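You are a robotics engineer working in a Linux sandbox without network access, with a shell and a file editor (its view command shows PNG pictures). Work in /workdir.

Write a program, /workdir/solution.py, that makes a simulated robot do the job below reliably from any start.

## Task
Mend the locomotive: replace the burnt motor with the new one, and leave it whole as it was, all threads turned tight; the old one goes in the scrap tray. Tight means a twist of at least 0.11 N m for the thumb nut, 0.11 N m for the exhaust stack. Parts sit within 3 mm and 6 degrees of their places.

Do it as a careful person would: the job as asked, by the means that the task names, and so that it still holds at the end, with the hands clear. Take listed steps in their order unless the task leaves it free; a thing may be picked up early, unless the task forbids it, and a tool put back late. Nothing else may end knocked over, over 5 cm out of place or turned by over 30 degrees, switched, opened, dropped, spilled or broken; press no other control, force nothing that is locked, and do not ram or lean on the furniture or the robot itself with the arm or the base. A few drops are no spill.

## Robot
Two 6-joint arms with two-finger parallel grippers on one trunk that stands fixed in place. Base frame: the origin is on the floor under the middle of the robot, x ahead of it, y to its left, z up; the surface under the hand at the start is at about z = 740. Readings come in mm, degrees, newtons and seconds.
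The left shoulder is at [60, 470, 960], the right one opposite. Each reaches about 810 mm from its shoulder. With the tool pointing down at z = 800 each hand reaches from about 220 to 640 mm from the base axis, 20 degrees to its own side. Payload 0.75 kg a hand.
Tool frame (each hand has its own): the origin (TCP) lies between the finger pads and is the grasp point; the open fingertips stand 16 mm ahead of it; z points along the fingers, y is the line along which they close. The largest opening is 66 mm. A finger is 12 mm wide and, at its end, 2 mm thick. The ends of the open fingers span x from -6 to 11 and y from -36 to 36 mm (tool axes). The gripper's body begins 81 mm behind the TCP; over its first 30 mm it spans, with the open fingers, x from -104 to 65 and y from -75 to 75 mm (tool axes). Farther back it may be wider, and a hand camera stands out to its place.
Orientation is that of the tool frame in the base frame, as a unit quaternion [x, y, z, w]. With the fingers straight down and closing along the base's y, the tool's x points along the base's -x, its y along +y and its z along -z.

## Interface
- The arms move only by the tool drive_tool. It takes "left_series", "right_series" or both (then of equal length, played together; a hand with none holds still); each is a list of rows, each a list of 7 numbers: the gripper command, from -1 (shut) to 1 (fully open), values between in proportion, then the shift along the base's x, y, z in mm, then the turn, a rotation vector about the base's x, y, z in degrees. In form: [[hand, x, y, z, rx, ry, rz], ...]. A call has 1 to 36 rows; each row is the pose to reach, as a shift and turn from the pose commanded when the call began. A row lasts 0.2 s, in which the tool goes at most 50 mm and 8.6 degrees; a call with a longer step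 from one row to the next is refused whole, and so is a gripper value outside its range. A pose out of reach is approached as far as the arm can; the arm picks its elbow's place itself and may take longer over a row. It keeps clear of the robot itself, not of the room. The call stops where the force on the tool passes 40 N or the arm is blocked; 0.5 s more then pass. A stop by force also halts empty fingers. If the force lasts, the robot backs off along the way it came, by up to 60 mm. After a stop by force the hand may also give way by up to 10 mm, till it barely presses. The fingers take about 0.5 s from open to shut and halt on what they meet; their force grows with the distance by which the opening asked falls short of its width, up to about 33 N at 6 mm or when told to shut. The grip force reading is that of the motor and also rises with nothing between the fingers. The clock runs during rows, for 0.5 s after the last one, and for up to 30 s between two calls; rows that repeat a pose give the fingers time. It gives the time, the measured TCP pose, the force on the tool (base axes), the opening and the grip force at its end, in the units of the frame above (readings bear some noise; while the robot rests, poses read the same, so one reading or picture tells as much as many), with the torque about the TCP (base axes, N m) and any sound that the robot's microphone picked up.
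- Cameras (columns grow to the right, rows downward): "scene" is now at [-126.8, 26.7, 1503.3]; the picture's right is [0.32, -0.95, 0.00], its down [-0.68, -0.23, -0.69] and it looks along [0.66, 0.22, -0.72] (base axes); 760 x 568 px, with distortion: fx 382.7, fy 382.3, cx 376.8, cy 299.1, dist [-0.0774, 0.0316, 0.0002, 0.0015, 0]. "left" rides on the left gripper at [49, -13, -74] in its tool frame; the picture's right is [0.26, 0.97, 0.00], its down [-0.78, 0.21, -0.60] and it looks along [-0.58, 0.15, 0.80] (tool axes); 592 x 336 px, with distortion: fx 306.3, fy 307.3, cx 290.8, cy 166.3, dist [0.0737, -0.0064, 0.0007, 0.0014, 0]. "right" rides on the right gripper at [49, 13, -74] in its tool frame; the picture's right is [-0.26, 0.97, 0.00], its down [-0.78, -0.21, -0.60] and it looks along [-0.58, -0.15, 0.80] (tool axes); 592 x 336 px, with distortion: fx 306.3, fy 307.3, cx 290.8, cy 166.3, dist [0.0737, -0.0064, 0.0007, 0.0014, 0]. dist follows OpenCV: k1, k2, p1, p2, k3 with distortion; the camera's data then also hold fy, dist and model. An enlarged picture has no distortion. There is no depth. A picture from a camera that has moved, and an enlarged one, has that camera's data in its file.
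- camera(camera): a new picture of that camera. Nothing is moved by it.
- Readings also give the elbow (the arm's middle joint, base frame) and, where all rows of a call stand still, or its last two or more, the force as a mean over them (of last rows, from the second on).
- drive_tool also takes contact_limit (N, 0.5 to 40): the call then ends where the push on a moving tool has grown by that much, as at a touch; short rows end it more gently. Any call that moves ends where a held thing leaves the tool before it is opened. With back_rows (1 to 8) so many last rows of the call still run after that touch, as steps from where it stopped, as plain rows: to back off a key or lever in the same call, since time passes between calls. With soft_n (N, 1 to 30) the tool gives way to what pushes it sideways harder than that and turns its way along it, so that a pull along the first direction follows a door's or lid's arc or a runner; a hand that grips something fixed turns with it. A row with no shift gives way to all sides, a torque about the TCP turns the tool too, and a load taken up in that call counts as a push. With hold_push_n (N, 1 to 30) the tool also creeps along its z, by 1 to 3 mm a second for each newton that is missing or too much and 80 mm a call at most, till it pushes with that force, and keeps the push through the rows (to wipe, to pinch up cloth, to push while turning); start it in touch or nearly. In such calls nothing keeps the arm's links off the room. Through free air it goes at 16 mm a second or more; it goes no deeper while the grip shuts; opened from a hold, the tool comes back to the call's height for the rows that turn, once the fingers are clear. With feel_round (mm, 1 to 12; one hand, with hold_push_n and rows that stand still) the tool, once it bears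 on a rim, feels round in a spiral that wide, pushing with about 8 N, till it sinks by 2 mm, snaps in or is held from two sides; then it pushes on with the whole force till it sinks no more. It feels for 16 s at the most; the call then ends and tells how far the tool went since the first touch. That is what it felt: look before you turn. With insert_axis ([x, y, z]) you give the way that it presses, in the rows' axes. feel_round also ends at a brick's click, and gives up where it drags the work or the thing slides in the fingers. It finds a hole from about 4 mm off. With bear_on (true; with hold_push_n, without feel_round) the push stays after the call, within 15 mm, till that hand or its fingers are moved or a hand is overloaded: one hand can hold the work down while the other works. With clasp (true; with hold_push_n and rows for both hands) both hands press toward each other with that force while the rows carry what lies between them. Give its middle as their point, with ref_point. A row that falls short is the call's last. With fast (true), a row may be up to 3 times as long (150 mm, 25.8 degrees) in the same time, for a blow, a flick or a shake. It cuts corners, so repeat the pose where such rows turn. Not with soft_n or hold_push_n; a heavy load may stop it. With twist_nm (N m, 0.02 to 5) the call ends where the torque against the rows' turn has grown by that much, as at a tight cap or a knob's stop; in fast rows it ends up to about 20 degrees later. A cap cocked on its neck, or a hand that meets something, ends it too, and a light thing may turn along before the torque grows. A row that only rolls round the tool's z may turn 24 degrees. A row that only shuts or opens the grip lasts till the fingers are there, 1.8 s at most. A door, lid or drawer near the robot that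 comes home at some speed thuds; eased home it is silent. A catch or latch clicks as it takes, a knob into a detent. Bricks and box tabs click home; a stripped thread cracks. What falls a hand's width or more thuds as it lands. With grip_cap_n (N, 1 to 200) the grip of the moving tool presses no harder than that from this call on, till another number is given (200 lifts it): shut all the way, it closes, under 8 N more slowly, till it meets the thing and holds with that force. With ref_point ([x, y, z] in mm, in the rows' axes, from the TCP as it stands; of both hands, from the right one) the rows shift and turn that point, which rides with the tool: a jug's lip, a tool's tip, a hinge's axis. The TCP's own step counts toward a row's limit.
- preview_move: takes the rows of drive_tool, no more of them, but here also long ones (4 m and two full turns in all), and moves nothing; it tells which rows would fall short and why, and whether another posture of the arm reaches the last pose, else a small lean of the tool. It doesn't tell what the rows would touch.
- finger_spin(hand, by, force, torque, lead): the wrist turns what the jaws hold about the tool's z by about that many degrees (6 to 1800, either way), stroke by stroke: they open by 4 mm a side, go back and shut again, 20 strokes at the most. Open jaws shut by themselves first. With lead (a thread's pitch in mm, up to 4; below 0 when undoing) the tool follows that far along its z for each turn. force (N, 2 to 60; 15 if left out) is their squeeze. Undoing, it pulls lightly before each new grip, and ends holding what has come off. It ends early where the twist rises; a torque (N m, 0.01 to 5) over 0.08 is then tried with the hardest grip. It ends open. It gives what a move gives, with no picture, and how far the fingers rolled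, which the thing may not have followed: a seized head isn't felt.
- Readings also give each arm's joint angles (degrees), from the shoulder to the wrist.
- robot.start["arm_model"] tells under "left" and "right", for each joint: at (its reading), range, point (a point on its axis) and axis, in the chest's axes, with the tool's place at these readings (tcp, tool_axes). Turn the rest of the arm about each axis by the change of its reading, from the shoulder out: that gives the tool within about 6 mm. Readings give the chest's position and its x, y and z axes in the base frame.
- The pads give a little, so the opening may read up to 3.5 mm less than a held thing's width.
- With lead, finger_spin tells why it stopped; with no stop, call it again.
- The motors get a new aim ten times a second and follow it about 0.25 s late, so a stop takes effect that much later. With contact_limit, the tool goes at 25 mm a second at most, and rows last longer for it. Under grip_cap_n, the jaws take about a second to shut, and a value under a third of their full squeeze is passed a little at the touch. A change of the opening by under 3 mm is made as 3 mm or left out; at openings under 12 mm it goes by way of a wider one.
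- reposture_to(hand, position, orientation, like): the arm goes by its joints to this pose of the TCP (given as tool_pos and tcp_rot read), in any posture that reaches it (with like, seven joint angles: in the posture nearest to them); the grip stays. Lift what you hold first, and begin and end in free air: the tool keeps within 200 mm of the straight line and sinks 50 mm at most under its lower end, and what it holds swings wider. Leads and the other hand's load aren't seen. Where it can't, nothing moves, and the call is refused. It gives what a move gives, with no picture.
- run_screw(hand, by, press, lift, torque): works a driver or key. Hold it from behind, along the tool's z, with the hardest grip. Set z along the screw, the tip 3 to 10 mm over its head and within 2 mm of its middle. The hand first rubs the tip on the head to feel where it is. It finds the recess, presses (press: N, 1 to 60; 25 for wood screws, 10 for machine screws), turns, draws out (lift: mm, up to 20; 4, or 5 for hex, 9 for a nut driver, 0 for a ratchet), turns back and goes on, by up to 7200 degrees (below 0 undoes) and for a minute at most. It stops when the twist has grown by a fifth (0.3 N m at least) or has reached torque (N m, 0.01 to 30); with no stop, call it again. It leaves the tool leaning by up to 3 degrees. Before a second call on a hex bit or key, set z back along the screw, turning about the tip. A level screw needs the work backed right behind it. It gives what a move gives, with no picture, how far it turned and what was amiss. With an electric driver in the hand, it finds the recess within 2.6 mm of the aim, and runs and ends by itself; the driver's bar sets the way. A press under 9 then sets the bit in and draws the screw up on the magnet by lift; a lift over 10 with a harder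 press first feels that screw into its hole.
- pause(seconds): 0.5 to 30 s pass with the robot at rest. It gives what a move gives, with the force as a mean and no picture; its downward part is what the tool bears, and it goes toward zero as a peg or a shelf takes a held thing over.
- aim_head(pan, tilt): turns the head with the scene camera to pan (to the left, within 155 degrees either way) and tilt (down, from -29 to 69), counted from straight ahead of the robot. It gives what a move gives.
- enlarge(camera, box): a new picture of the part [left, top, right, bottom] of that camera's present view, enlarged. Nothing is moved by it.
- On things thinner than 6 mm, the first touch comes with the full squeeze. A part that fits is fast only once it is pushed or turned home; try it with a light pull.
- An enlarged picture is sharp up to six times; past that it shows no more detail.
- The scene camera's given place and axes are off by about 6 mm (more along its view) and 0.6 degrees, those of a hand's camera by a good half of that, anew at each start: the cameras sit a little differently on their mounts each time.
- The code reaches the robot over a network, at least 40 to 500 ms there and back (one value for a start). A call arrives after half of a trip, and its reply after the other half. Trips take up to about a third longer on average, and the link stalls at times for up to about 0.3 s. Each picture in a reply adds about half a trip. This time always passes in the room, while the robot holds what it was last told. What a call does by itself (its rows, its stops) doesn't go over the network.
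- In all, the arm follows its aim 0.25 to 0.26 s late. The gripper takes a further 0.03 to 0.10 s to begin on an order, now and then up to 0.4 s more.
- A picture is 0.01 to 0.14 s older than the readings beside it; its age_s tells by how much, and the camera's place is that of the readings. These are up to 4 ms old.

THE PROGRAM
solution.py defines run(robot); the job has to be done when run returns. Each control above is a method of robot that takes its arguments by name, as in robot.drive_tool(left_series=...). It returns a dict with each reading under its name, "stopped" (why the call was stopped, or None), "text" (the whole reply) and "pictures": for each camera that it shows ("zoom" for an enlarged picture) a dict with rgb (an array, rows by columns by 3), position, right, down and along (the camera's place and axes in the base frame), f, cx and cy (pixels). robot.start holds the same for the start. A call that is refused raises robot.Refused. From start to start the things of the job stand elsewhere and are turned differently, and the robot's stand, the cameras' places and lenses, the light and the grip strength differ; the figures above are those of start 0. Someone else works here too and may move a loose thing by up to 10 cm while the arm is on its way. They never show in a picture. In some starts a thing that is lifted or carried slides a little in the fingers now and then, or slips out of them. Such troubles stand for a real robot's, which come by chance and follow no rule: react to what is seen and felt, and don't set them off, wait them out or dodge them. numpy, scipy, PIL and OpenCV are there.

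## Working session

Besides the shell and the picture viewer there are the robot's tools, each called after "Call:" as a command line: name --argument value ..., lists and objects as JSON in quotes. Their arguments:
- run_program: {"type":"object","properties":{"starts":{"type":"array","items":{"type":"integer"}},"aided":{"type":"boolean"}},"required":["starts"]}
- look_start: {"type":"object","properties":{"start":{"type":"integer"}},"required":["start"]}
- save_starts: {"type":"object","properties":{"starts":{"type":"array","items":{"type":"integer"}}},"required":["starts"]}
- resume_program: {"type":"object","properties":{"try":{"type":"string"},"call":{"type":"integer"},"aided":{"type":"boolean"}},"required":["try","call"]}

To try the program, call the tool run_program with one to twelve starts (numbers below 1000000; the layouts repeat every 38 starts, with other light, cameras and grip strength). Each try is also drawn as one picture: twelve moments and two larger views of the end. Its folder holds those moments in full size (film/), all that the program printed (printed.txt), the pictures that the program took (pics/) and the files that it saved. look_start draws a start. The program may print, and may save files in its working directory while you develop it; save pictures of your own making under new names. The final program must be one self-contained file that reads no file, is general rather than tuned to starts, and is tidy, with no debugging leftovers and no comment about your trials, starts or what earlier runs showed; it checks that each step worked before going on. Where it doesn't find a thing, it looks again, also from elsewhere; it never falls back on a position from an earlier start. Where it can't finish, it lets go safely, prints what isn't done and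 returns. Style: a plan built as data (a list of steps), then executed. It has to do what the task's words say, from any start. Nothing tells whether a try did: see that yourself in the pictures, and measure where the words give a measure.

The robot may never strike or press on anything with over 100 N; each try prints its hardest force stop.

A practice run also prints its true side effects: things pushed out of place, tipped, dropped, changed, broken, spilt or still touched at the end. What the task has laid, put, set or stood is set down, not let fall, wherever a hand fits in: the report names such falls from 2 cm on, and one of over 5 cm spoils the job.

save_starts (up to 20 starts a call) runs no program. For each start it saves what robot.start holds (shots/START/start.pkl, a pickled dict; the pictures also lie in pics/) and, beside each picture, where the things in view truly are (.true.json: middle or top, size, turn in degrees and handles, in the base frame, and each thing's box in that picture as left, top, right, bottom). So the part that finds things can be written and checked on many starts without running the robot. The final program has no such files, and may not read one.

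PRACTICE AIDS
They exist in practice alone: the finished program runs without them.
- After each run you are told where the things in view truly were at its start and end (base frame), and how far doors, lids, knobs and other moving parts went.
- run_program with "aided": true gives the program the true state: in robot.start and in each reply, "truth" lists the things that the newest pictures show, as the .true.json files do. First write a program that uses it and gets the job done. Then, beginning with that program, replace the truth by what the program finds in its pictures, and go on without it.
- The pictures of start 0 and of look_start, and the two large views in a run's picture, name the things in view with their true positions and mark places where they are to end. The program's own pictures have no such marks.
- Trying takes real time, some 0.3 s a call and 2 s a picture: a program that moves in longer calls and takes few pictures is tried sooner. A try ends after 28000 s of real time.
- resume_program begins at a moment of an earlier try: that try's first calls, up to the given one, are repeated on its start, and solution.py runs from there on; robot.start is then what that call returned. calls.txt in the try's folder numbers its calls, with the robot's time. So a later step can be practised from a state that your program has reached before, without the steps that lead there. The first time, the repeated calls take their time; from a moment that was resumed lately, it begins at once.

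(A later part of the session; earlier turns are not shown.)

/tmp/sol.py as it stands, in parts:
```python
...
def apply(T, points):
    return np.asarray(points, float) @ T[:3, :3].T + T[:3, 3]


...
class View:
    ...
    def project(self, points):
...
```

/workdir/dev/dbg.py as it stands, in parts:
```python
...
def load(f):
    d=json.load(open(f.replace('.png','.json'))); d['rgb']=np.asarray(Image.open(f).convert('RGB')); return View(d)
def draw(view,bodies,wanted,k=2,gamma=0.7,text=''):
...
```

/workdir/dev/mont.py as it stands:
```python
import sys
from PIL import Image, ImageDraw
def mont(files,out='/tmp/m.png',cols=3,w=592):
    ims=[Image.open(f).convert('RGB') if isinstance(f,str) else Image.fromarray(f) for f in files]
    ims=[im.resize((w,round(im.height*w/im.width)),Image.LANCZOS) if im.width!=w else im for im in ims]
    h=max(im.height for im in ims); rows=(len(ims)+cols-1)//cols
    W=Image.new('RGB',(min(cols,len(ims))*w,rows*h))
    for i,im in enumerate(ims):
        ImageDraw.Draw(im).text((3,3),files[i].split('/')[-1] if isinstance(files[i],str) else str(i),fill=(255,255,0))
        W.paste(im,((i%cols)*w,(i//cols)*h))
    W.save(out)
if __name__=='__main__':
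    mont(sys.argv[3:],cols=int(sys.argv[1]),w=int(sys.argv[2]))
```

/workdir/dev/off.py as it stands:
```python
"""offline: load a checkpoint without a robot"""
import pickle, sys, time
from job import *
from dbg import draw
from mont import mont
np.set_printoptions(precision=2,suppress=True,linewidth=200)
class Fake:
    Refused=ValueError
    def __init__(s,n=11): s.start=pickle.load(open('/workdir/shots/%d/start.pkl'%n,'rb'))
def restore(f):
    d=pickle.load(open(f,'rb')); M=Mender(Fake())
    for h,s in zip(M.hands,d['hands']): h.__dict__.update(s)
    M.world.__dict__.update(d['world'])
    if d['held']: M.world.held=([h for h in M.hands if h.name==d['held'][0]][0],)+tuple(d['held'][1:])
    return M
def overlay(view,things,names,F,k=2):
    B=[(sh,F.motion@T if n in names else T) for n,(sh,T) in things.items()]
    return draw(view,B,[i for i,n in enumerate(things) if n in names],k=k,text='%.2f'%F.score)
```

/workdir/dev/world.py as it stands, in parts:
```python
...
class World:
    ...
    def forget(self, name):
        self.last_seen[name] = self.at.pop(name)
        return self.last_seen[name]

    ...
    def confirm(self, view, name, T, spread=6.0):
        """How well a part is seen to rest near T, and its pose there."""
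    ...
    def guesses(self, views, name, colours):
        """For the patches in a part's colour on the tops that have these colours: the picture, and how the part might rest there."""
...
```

```bash
cd /workdir; python dev/mont.py 3 592 runs/050_start17/ov/0583_6_newmotor.jpg runs/050_start17/ov/0586_7_newmotor.jpg runs/050_start17/pics/$(ls runs/050_start17/pics | grep png | grep -E "^0*58[0-3]" | tail -1) runs/050_start16/ov/0622_*newmotor.jpg runs/050_start16/pics/$(ls runs/050_start16/pics | grep png | tail -1); ls runs/050_start17/pics | tail -30 | tr '\n' ' '
```

```text
638_zoom.json 638_zoom.png 639_zoom.json 639_zoom.png 643_left.json 643_left.png 649_zoom.json 649_zoom.png 650_zoom.json 650_zoom.png 651_zoom.json 651_zoom.png 654_left.json 654_left.png 661_zoom.json 661_zoom.png 662_zoom.json 662_zoom.png 663_zoom.json 663_zoom.png 666_left.json 666_left.png 672_zoom.json 672_zoom.png 673_zoom.json 673_zoom.png 674_zoom.json 674_zoom.png 678_left.json 678_left.png Traceback (most recent call last):
  File "/workdir/dev/mont.py", line 13, in <module>
    mont(sys.argv[3:],cols=int(sys.argv[1]),w=int(sys.argv[2]))
    ~~~~^^^^^^^^^^^^^^^^^^^^^^^^^^^^^^^^^^^^^^^^^^^^^^^^^^^^^^^
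  File "/workdir/dev/mont.py", line 4, in mont
    ims=[Image.open(f).convert('RGB') if isinstance(f,str) else Image.fromarray(f) for f in files]
         ~~~~~~~~~~^^^
    fp = builtins.open(filename, "rb")
IsADirectoryError: [Errno 21] Is a directory: 'runs/050_start17/pics/'
```

View /tmp/m.png

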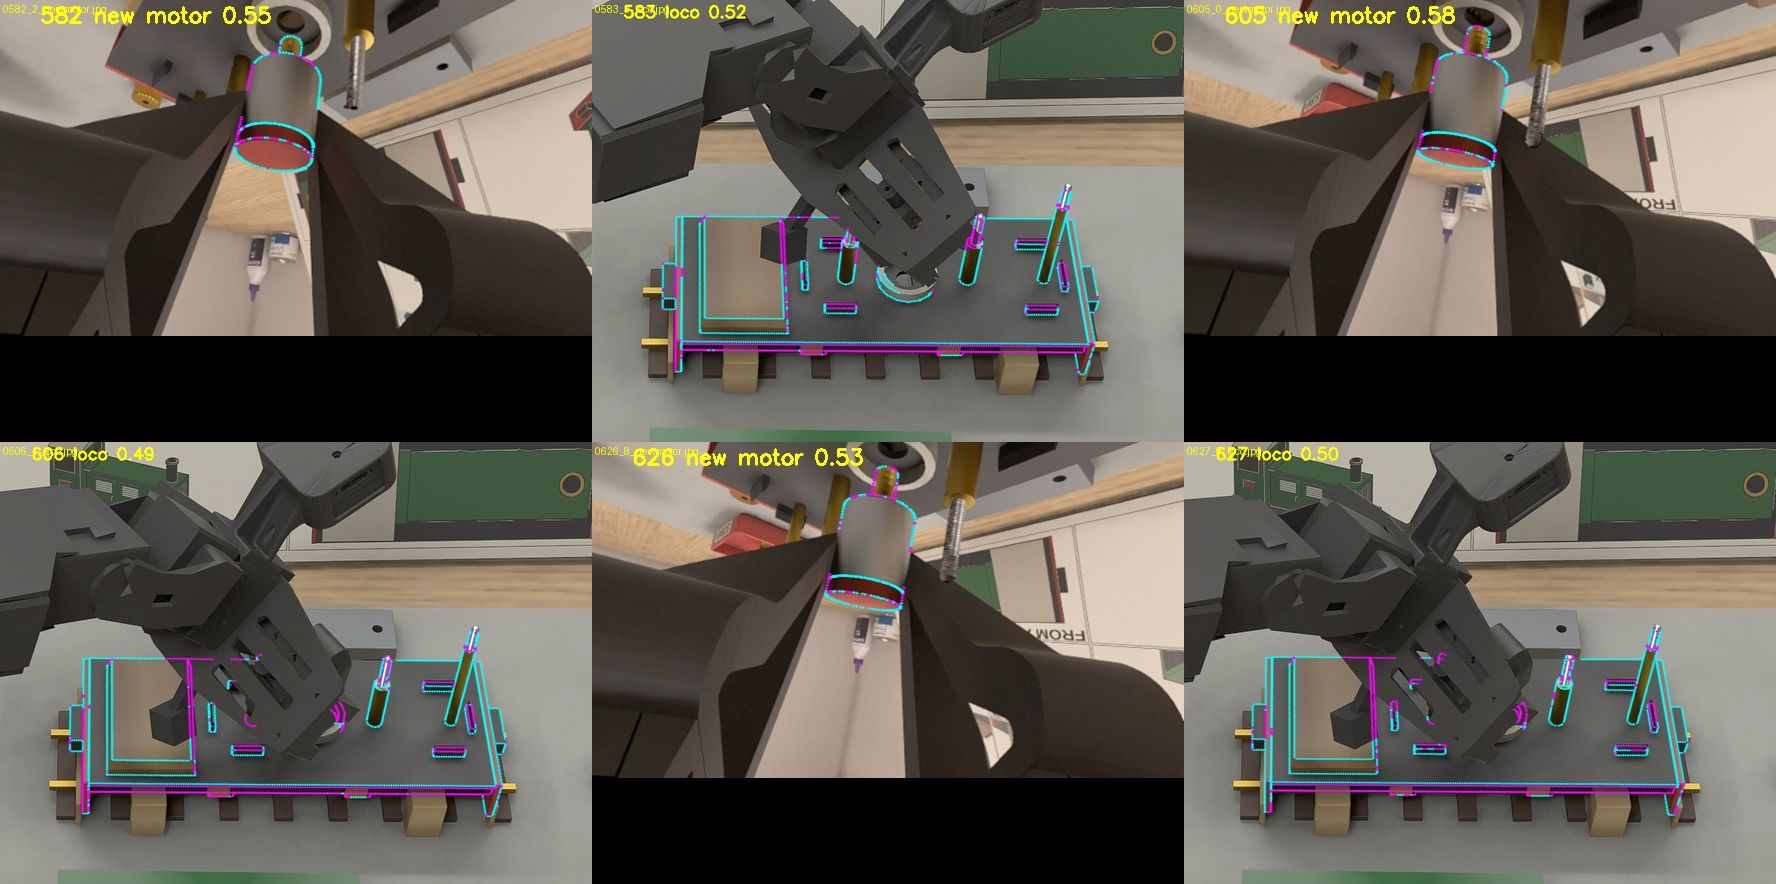

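```bash
cd /workdir; python dev/mont.py 3 592 runs/050_start17/ov/0583_6_newmotor.jpg runs/050_start17/ov/0586_7_newmotor.jpg runs/050_start16/ov/0622_*newmotor.jpg runs/050_start16/pics/$(ls runs/050_start16/pics | grep png | tail -1) && echo ok
```

```text
ok
```

View /tmp/m.png

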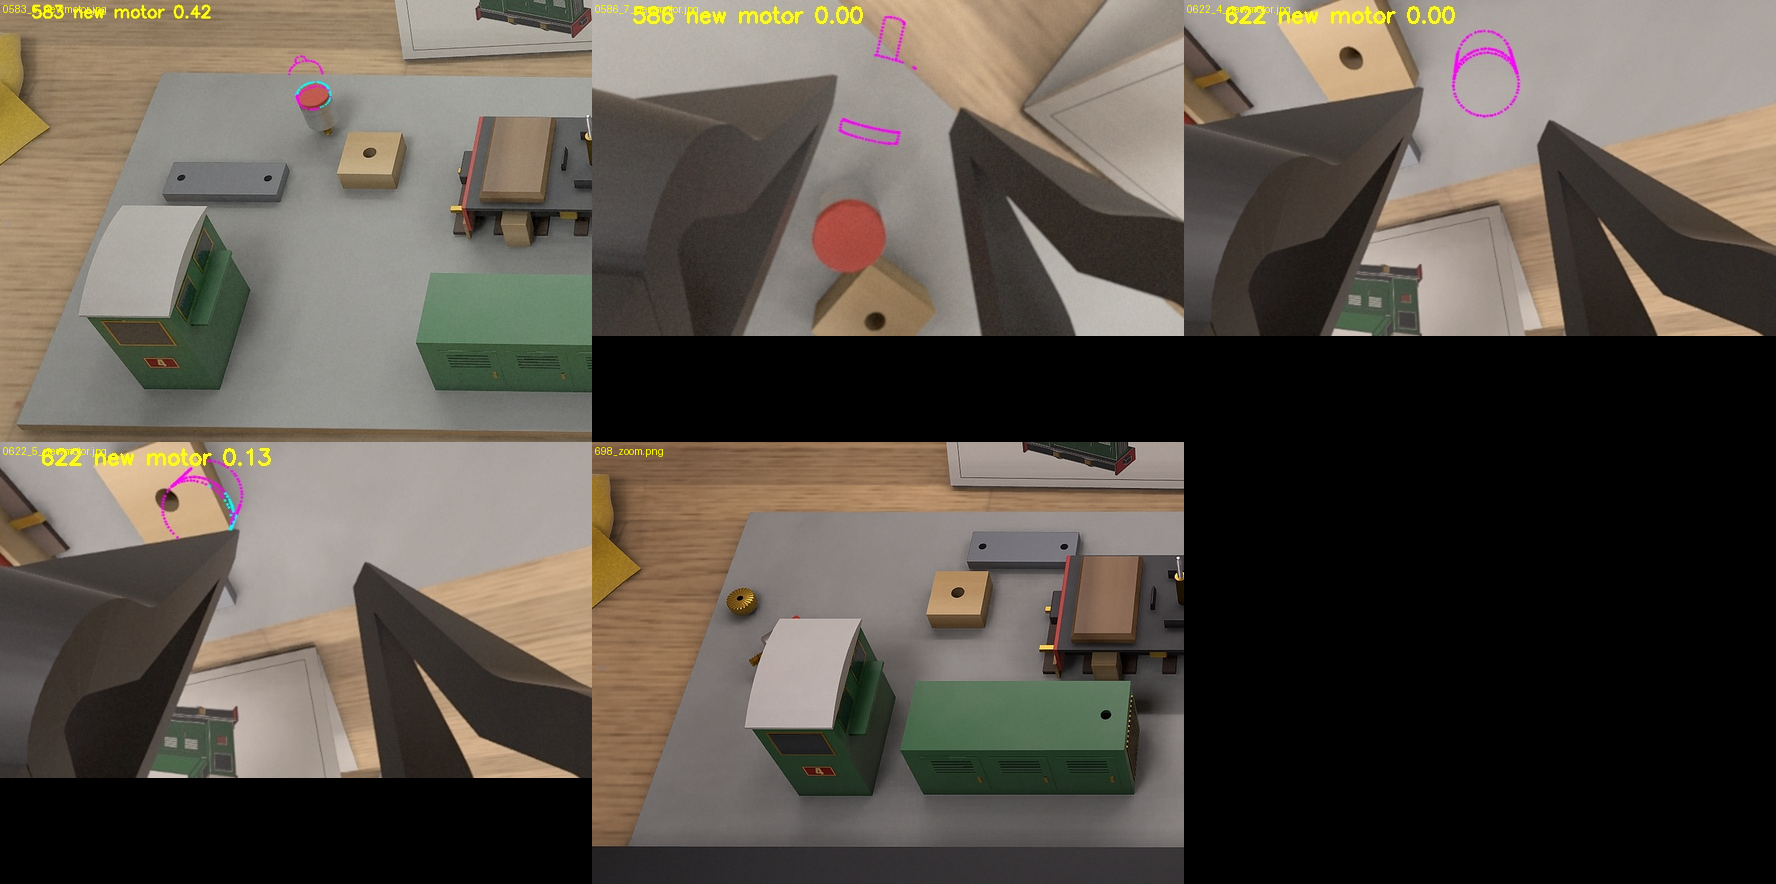

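```bash
cd /workdir/dev; cat dbg.py | head -30; ls ../runs/050_start17/pics | head -16 | tr '\n' ' '; cat > /tmp/a5.py <<'E'
import sys; sys.path.insert(0,'/workdir/dev')
from off import *
from dbg import load
M=restore('/workdir/runs/050_start17/s7.pkl'); w=M.world
import glob
fs=sorted(glob.glob('/workdir/runs/050_start17/pics/*_zoom.png'))
print(fs[-12:])
E
python /tmp/a5.py
```

```text
import json, pickle, cv2, numpy as np
from PIL import Image
from vis import *
from mont import mont
np.set_printoptions(precision=2,suppress=True,linewidth=200)
def load(f):
    d=json.load(open(f.replace('.png','.json'))); d['rgb']=np.asarray(Image.open(f).convert('RGB')); return View(d)
def draw(view,bodies,wanted,k=2,gamma=0.7,text=''):
    im=cv2.resize((255*(view.rgb/255.)**gamma).astype('uint8'),None,fx=k,fy=k,interpolation=cv2.INTER_CUBIC)
    P,n,s,_=outline(view,bodies,wanted,3)
    if len(P):
        u=view.project(P); g,q=search_edges(view,u,n,s,2)
        for a,gg,qq in zip(u,g,q):
            c=(0,255,255) if qq>0.3 and abs(gg)<0.8 else (255,0,255)
            cv2.circle(im,tuple(np.round(((a+.5)*k-.5)*8).astype(int)),6,c,-1,cv2.LINE_AA,3)
    cv2.putText(im,text,(40,22),0,0.7,(255,255,0),2)
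    return im
def calls(run):
    """(picture file, last readings) in order"""
    import glob
    d=pickle.load(open(run+'/log.pkl','rb'))
    files=sorted(f for f in glob.glob(run+'/pics/*.png') if '/000_' not in f)
    out=[]; last=d['start']
    for name,kw,r,cmd,pics in d['log']:
        if 'left_tool_pos' in r: last=r
        if pics: out.append((kw['camera'],last,r))
    files=files[-len(out):] if out else []
    return [(f,)+o for f,o in zip(files,out)]
def shots(n):
    import glob
000_left.json 000_left.png 000_right.json 000_right.png 000_scene.json 000_scene.png 007_scene.json 007_scene.png 008_zoom.json 008_zoom.png 009_zoom.json 009_zoom.png 010_zoom.json 010_zoom.png 011_zoom.json 011_zoom.png ['/workdir/runs/050_start17/pics/637_zoom.png', '/workdir/runs/050_start17/pics/638_zoom.png', '/workdir/runs/050_start17/pics/639_zoom.png', '/workdir/runs/050_start17/pics/649_zoom.png', '/workdir/runs/050_start17/pics/650_zoom.png', '/workdir/runs/050_start17/pics/651_zoom.png', '/workdir/runs/050_start17/pics/661_zoom.png', '/workdir/runs/050_start17/pics/662_zoom.png', '/workdir/runs/050_start17/pics/663_zoom.png', '/workdir/runs/050_start17/pics/672_zoom.png', '/workdir/runs/050_start17/pics/673_zoom.png', '/workdir/runs/050_start17/pics/674_zoom.png']
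```

```bash
cd /workdir/dev; cat > /tmp/a5.py <<'E'
import sys; sys.path.insert(0,'/workdir/dev')
from off import *
from dbg import load
M=restore('/workdir/runs/050_start17/s7.pkl'); w=M.world
vs=[load('/workdir/runs/050_start17/pics/%d_zoom.png'%k) for k in (637,638,639)]
for v in vs: v.pose=w.scene.pose
w.forget('new motor'); ims=[]
for view,poses in w.guesses(vs,'new motor',[GREY]):
    r=[(w.confirm(view,'new motor',T,8.),T) for T in poses]
    print([('%.2f'%s,T[:3,3].round(),T[2,2].round()) for (s,T),_ in r])
    for (s,T),T0 in r[:1]:
        things={**w.things(),'new motor':(PARTS['new motor'].shape,T)}
        im=draw(view,list(things.values()),[len(things)-1],k=4); u=(view.project(apply(T,(0,0,25)))*4).astype(int); ims.append(im[max(0,u[1]-200):u[1]+200,max(0,u[0]-200):u[0]+200])
mont(ims,cols=4,w=400)
E
python /tmp/a5.py
```

```text
[('0.55', array([ 59., 233., 752.]), np.float64(1.0)), ('0.15', array([ 45., 245., 764.]), np.float64(-0.0)), ('0.11', array([ 46., 225., 764.]), np.float64(0.0)), ('0.07', array([ 67., 218., 764.]), np.float64(-0.0)), ('0.01', array([ 84., 212., 764.]), np.float64(0.0)), ('0.10', array([117., 206., 764.]), np.float64(0.0)), ('0.19', array([129., 226., 764.]), np.float64(0.0)), ('0.31', array([131., 249., 764.]), np.float64(0.0)), ('0.67', array([123., 269., 764.]), np.float64(0.0)), ('0.59', array([106., 283., 764.]), np.float64(-0.0)), ('0.24', array([ 85., 286., 764.]), np.float64(0.0)), ('0.13', array([ 71., 277., 764.]), np.float64(-0.0)), ('0.22', array([ 55., 267., 764.]), np.float64(-0.0))]
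[('0.64', array([ 59., 233., 752.]), np.float64(1.0)), ('0.08', array([ 58., 245., 764.]), np.float64(-0.0)), ('0.09', array([ 60., 234., 764.]), np.float64(-0.0)), ('0.11', array([ 62., 214., 764.]), np.float64(0.0)), ('0.16', array([ 93., 215., 764.]), np.float64(-0.0)), ('0.09', array([109., 201., 764.]), np.float64(0.0)), ('0.14', array([130., 228., 764.]), np.float64(-0.0)), ('0.21', array([131., 248., 764.]), np.float64(0.0)), ('0.42', array([124., 269., 764.]), np.float64(0.0)), ('0.24', array([109., 287., 764.]), np.float64(0.0)), ('0.13', array([ 89., 296., 764.]), np.float64(-0.0)), ('0.08', array([ 61., 294., 764.]), np.float64(0.0)), ('0.07', array([ 62., 266., 764.]), np.float64(-0.0))]
[('0.14', array([ -54., -116.,  752.]), np.float64(1.0))]
```

View /tmp/m.png

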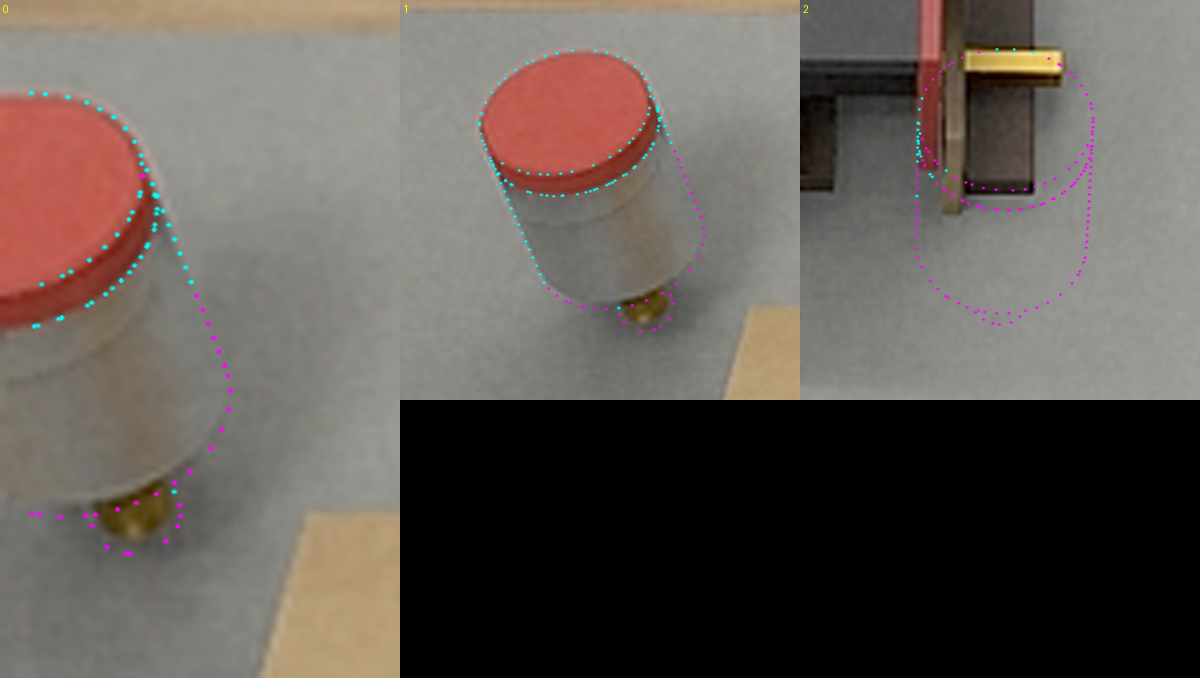

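```bash
cd /workdir; sed -n 128,160p runs/050_start1/out.txt | cut -c1-230; echo -----; sed -n 176,205p runs/050_start8/out.txt | cut -c1-230; echo ----; sed -n 415,445p runs/050_start6/out.txt | cut -c1-200; echo; sed -n 54,80p runs/050_start16/out.txt | cut -c1-200
```

```text
   465 shut gap 18.3 pad [ -0.7 -44.4 846.1] tilt [ 0.3 -1.1]
   466 rolled to 155 gap 17.7 pad [ -0.6 -43.6 847.2] tilt [ 1.3 -0.3] M -0.09
   473 take_bearings/sight_loco loco x [ 0.  -0.1 -0.2  0.   0.  -0.2] s0.62 n599
   478 shut gap 18.3 pad [ -0.  -44.7 847. ] tilt [-0.3 -0.1]
   479 rolled to 144 gap 17.7 pad [  0.1 -44.6 850.4] tilt [0.3 0.2] M -0.08
   486 take_bearings/sight_loco loco x [-0.3  0.1 -0.1 -0.  -0.  -0.1] s0.62 n600
   492 shut gap 18.9 pad [  2.1 -45.3 849.6] tilt [ 0.6 -1.3]
   STOP 493 drive_tool stopped in row 8 (left hand): the held thing left the tool; the commanded pose is now the measured one
!! 494 Trouble with the front nut: stopped in row 8 (left hand): the held thing left the tool; the commanded pose is now the measured one.
  File "/workdir/dev/arm.py", line 310, in roll
  File "/workdir/dev/arm.py", line 227, in follow
  File "/workdir/dev/harness.py", line 71, in drive
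  File "/workdir/dev/arm.py", line 206, in drive

== saved t494 call 494 t 815.3 real 1319
   screwing front nut left lean 3.5 stretch 591
   505 take_bearings/sight_loco loco x [ 0.8  1.1  0.2 -0.4  1.   0.1] s0.57 n619
   511 shut gap 18.3 pad [ -0.8 -46.  846.4] tilt [ 0.5 -0.2]
   512 rolled to 155 gap 17.7 pad [ -2.2 -48.6 853.1] tilt [ 1.6 -0.2] M -0.09
   514 plumb x2 miss [0.2 0.1 1.5]
   515 height_over_place/sight front nut x [-3.5  0.4  1.5  0.   0.  -0. ] s0.35 n68
   515 height_over_place/sight_loco loco x [ 0.  -0.1 -0.5 -0.1  0.2  0.1] s0.67 n315
   515 over place 13.7
   522 sight_held/sight front nut x [ 3.5 -0.3  1.7 -0.  -0.  -0. ] s0.36 n69
   524 press (3,) {} foot [-94.5 -74.4 747.6] F [0.1, 1.2, 8.1] | 
   at [-94.4 -72.8 752. ] | true thumb nut [-94. -74. 758.] y-9 t0
== saved s5 call 533 t 883.2 real 1428
STEP 6 set_aside ballast
   plan ballast left pitch 0 J6 [141, 111] stretch [572, 480] to [ 78.9 251.9 752. ] lean [0. 0.] [0. 0.]
   537 take_bearings/sight_loco loco x [-0.5 -0.  -0.3  0.1  0.2 -0. ] s0.61 n542
   542 shut gap 29.4 pad [ -0.1 -14.  833.1] tilt [0.1 0.1]
   549 sight_held/sight ballast x [-0.5  0.4 -0.5  1.3 -1.1 -0. ] s0.31 n174
   551 press (3,) {} foot [ 81.6 251.2 751.5] F [-7.8, 2.4, 4.9] | 
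-----
STEP 9 put_on ballast
   plan ballast right pitch 0 J6 [-25, -42] stretch [576, 495] to [  0. -14. 824.] lean [ 0. -0.] [0. 0.]
   592 <genexpr>/sight ballast x [-0.5  0.1 -0.9 -0.   0.  -0. ] s0.42 n141
   592 <genexpr>/sight ballast x [-9.   4.1  0.   0.   0.  -3. ] s0.01 n182
   598 shut gap 29.4 pad [-91.8 150.1 760.4] tilt [-0.2 -0.4]
   viewpoint [-65. -65.]
   STOP 603 drive_tool stopped in row 3 (right hand): the held thing left the tool; the commanded pose is now the measured one
!! 604 Trouble with the ballast: stopped in row 3 (right hand): the held thing left the tool; the commanded pose is now the measured one.
  File "/workdir/dev/arm.py", line 250, in move
  File "/workdir/dev/arm.py", line 227, in follow
  File "/workdir/dev/harness.py", line 71, in drive
  File "/workdir/dev/arm.py", line 206, in drive

== saved t604 call 604 t 887.0 real 1515
   plan ballast right pitch 0 J6 [-13, -42] stretch [580, 495] to [  0. -14. 824.] lean [ 0. -0.] [0. 0.]
   614 <genexpr>/sight ballast x [-0.3  0.  -1.  -0.   0.  -0.1] s0.40 n152
   614 <genexpr>/sight ballast x [-9.5  2.4 -0.  -0.  -0.  11.7] s0.11 n227
   620 ease x6 miss [-0.9 -2.5 -5.1]
   623 shut gap 29.4 pad [-95.1 153.4 760.1] tilt [-0.3 -0.5]
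   viewpoint [-65. -65.]
   630 take_bearings/sight_loco loco x [0.9 0.5 0.3 0.  0.1 0. ] s0.60 n536
   630 sight_held/sight ballast x [-0.2  0.2  1.4  0.8 -0.6  0.1] s0.67 n197
   632 take_bearings/sight_loco loco x [-0.9  0.  -0.3 -0.1  0.   0.3] s0.32 n97
   632 sight_held/sight ballast x [-0.1 -0.   0.4  2.2  1.1  0.2] s0.45 n194
   633 g/sight_over_place loco x [-0.1 -0.1  0.  -0.   0.   0. ] s0.62 n1917
   633 sight_over_place/sight ballast x [-0.3  0.7 -0.8 -0.2  0.   0.4] s0.62 n117
   633 hangs at [-2.3  2.6 42.6  2.3  1.   0.8]
   635 take_bearings/sight_loco loco x [-0.4 -0.1 -0.3 -0.   0.  -0. ] s0.43 n56
   635 sight_held/sight ballast x [ 0.6 -0.8  0.  -1.7 -0.6 -0.3] s0.45 n195
   636 g/sight_over_place loco x [-0.1 -0.1  0.  -0.   0.  -0. ] s0.63 n1949
----
   1171 take_bearings/sight_loco loco x [ 0.1 -0.1  0.4 -0.1  0.   0.1] s0.54 n176
   1171 sight_held/sight stack x [ 0.  -0.1  0.1  0.  -0.   0. ] s0.65 n155
   1172 g/sight_over_place loco x [ 0. -0. -0. -0.  0. -0.] s0.50 n1562
   1172 sight_over_place/sight stack x [-0.4  0.  -0.3 -0.   0.   0. ] s0.75 n67
   1172 hangs at [-0.2  1.2 21.1  0.3  0.1  0.1]
   1178 ease x6 miss [0.4 0.6 1.4]
   1182 plumb x4 miss [0.2 0.4 0.7]
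   1183 press (4,) {} foot [  0.8 -86.4 858.1] F [1.9, 2.1, 10.5] | 
   1184 rolled to 147 gap 14.8 pad [  1.4 -86.1 868.7] tilt [-0.  -0.6] M 0.13
   1190 take_bearings/sight_loco loco x [-0.5 -0.6  0.8  0.2 -0.4 -0.3] s0.51 n243
   1199 shut gap 14.8 pad [ -0.1 -86.4 870.8] tilt [-0.8 -0.2]
   1200 rolled to 147 gap 14.8 pad [  0.  -87.4 869.9] tilt [-0.3 -0.9] M 0.14
   1207 take_bearings/sight_loco loco x [ 0.1 -0.1 -1.5  0.   0.1  0. ] s0.56 n237
   1215 shut gap 14.4 pad [ -0.1 -86.5 870.5] tilt [-0.3  0.1]
   1216 rolled to 148 gap 14.4 pad [ -0.3 -86.7 869.7] tilt [ 0.6 -0.5] M 0.15
   1223 take_bearings/sight_loco loco x [-0.1 -0.1 -0.3  0.1  0.  -0.1] s0.56 n237
!! 1224 Trouble with the stack: the hand is held off its aim.
  File "/workdir/dev/job.py", line 332, in grip_thread
  File "/workdir/dev/job.py", line 228, in take
  File "/workdir/dev/harness.py", line 50, in g
  File "/workdir/dev/arm.py", line 285, in ease

== saved t1224 call 1224 t 1664.5 real 2817
   screwing stack right lean 1.0 stretch 552
   1234 take_bearings/sight_loco loco x [-1.   0.2  0.2 -0.  -0.4 -0. ] s0.51 n252
   1237 ease x3 miss [-0.1  0.1 -1.2]
   1244 shut gap 14.8 pad [  0.1 -86.5 869.6] tilt [-0.2  0.3]
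   1245 rolled to 147 gap 14.8 pad [  0.6 -87.9 868.6] tilt [ 0.4 -0.3] M 0.10
   1252 take_bearings/sight_loco loco x [ 0.9  0.1 -0.1  0.2  0.1  0.2] s0.58 n230
   1261 shut gap 14.8 pad [ -0.1 -86.8 869.7] tilt [-0.1  0.6]
   STOP 1262 drive_tool stopped in row 15 (right hand): the torque grew by the amount asked; the commanded pose is now the measured one

   194 press (3,) {} foot [ -92.7 -211.5  753.2] F [-0.2, -1.3, 10.0] | 
   at [ -92.6 -208.8  752. ] | true stack [ -92. -208.  768.] y12 t0
== saved s2 call 203 t 312.5 real 549
STEP 3 set_aside bonnet
!! 203 Trouble with the bonnet: no hand can move the bonnet.
  File "/workdir/dev/job.py", line 512, in perform
  File "/workdir/dev/job.py", line 420, in set_aside
    hand, grasp, start, end = plan or self.planner.stopover(name, plan_from)
    raise Trouble(f"no hand can move the {name}")

== saved t203 call 203 t 312.5 real 622
   207 check_fitted/confirm bonnet x [ 0.3 -0.2 -0.  -0.  -0.   0.1] s0.64 n481
!! 207 Trouble with the bonnet: no hand can move the bonnet.
  File "/workdir/dev/job.py", line 512, in perform
  File "/workdir/dev/job.py", line 420, in set_aside
    hand, grasp, start, end = plan or self.planner.stopover(name, plan_from)
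    raise Trouble(f"no hand can move the {name}")

== saved t207 call 207 t 312.5 real 724
   211 check_fitted/confirm bonnet x [ 0.3 -0.2 -0.  -0.  -0.   0.1] s0.64 n480
   plan bonnet left pitch 6 J6 [138, 134] stretch [538, 352] to [-107.4  118.6  752. ] lean [-0. -6.] [-0. -6.]
   214 take_bearings/sight_loco loco x [-0.1 -0.5  0.3 -0.  -0.1  0.1] s0.67 n363
   225 ease x3 miss [0.3 0.4 0.8]
   226 shut gap 51.1 pad [  1.  -27.6 836.9] tilt [-0.4 -5.2]
   233 sight_held/sight bonnet x [ 0.8 -0.6  0.9  0.2  0.  -0.2] s0.59 n237
   235 press (3,) {} foot [-105.9  119.1  752.2] F [1.1, -1.3, 6.7] | 
   at [-107.5  119.   752. ] | true bonnet [-106.  119.  783.] y-90 t0
```

```bash
cd /workdir; ls; ls dev; wc -l dev/*.py
```

```text
dev
pics
runs
shots
solution.py
start0
__pycache__
arm.py
arm_old.py
arm_v1.py
arm_v2.py
arm_v3.py
arm_v4.py
ba.py
build.py
crop.py
dbg.py
ex.py
fing_ba.py
harness.py
in_ba.py
job.py
job_v1.py
job_v2.py
job_v3.py
job_v4.py
kin.py
lib0.py
loco_ba.py
model.py
model2.py
mont.py
off.py
par.pkl
par2.pkl
parts.py
parts_v4.py
resid.py
shots.py
sol_harness.py
t_find.py
t_plan.py
t_stud.py
trace.py
trace2.py
vis.py
world.py
world_v1.py
world_v2.py
world_v3.py
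world_v4.py
   314 dev/arm.py
   241 dev/arm_old.py
   268 dev/arm_v1.py
   283 dev/arm_v2.py
   310 dev/arm_v3.py
   312 dev/arm_v4.py
    47 dev/ba.py
    23 dev/build.py
    16 dev/crop.py
    42 dev/dbg.py
    67 dev/ex.py
    40 dev/fing_ba.py
   111 dev/harness.py
    24 dev/in_ba.py
   559 dev/job.py
   410 dev/job_v1.py
   541 dev/job_v2.py
   537 dev/job_v3.py
   557 dev/job_v4.py
    26 dev/kin.py
    38 dev/lib0.py
    29 dev/loco_ba.py
    48 dev/model.py
    29 dev/model2.py
    13 dev/mont.py
    18 dev/off.py
   142 dev/parts.py
   141 dev/parts_v4.py
    31 dev/resid.py
     7 dev/shots.py
     6 dev/sol_harness.py
    17 dev/t_find.py
    37 dev/t_plan.py
    25 dev/t_stud.py
    13 dev/trace.py
    12 dev/trace2.py
   312 dev/vis.py
   320 dev/world.py
   231 dev/world_v1.py
   310 dev/world_v2.py
   310 dev/world_v3.py
   310 dev/world_v4.py
  7127 total
```

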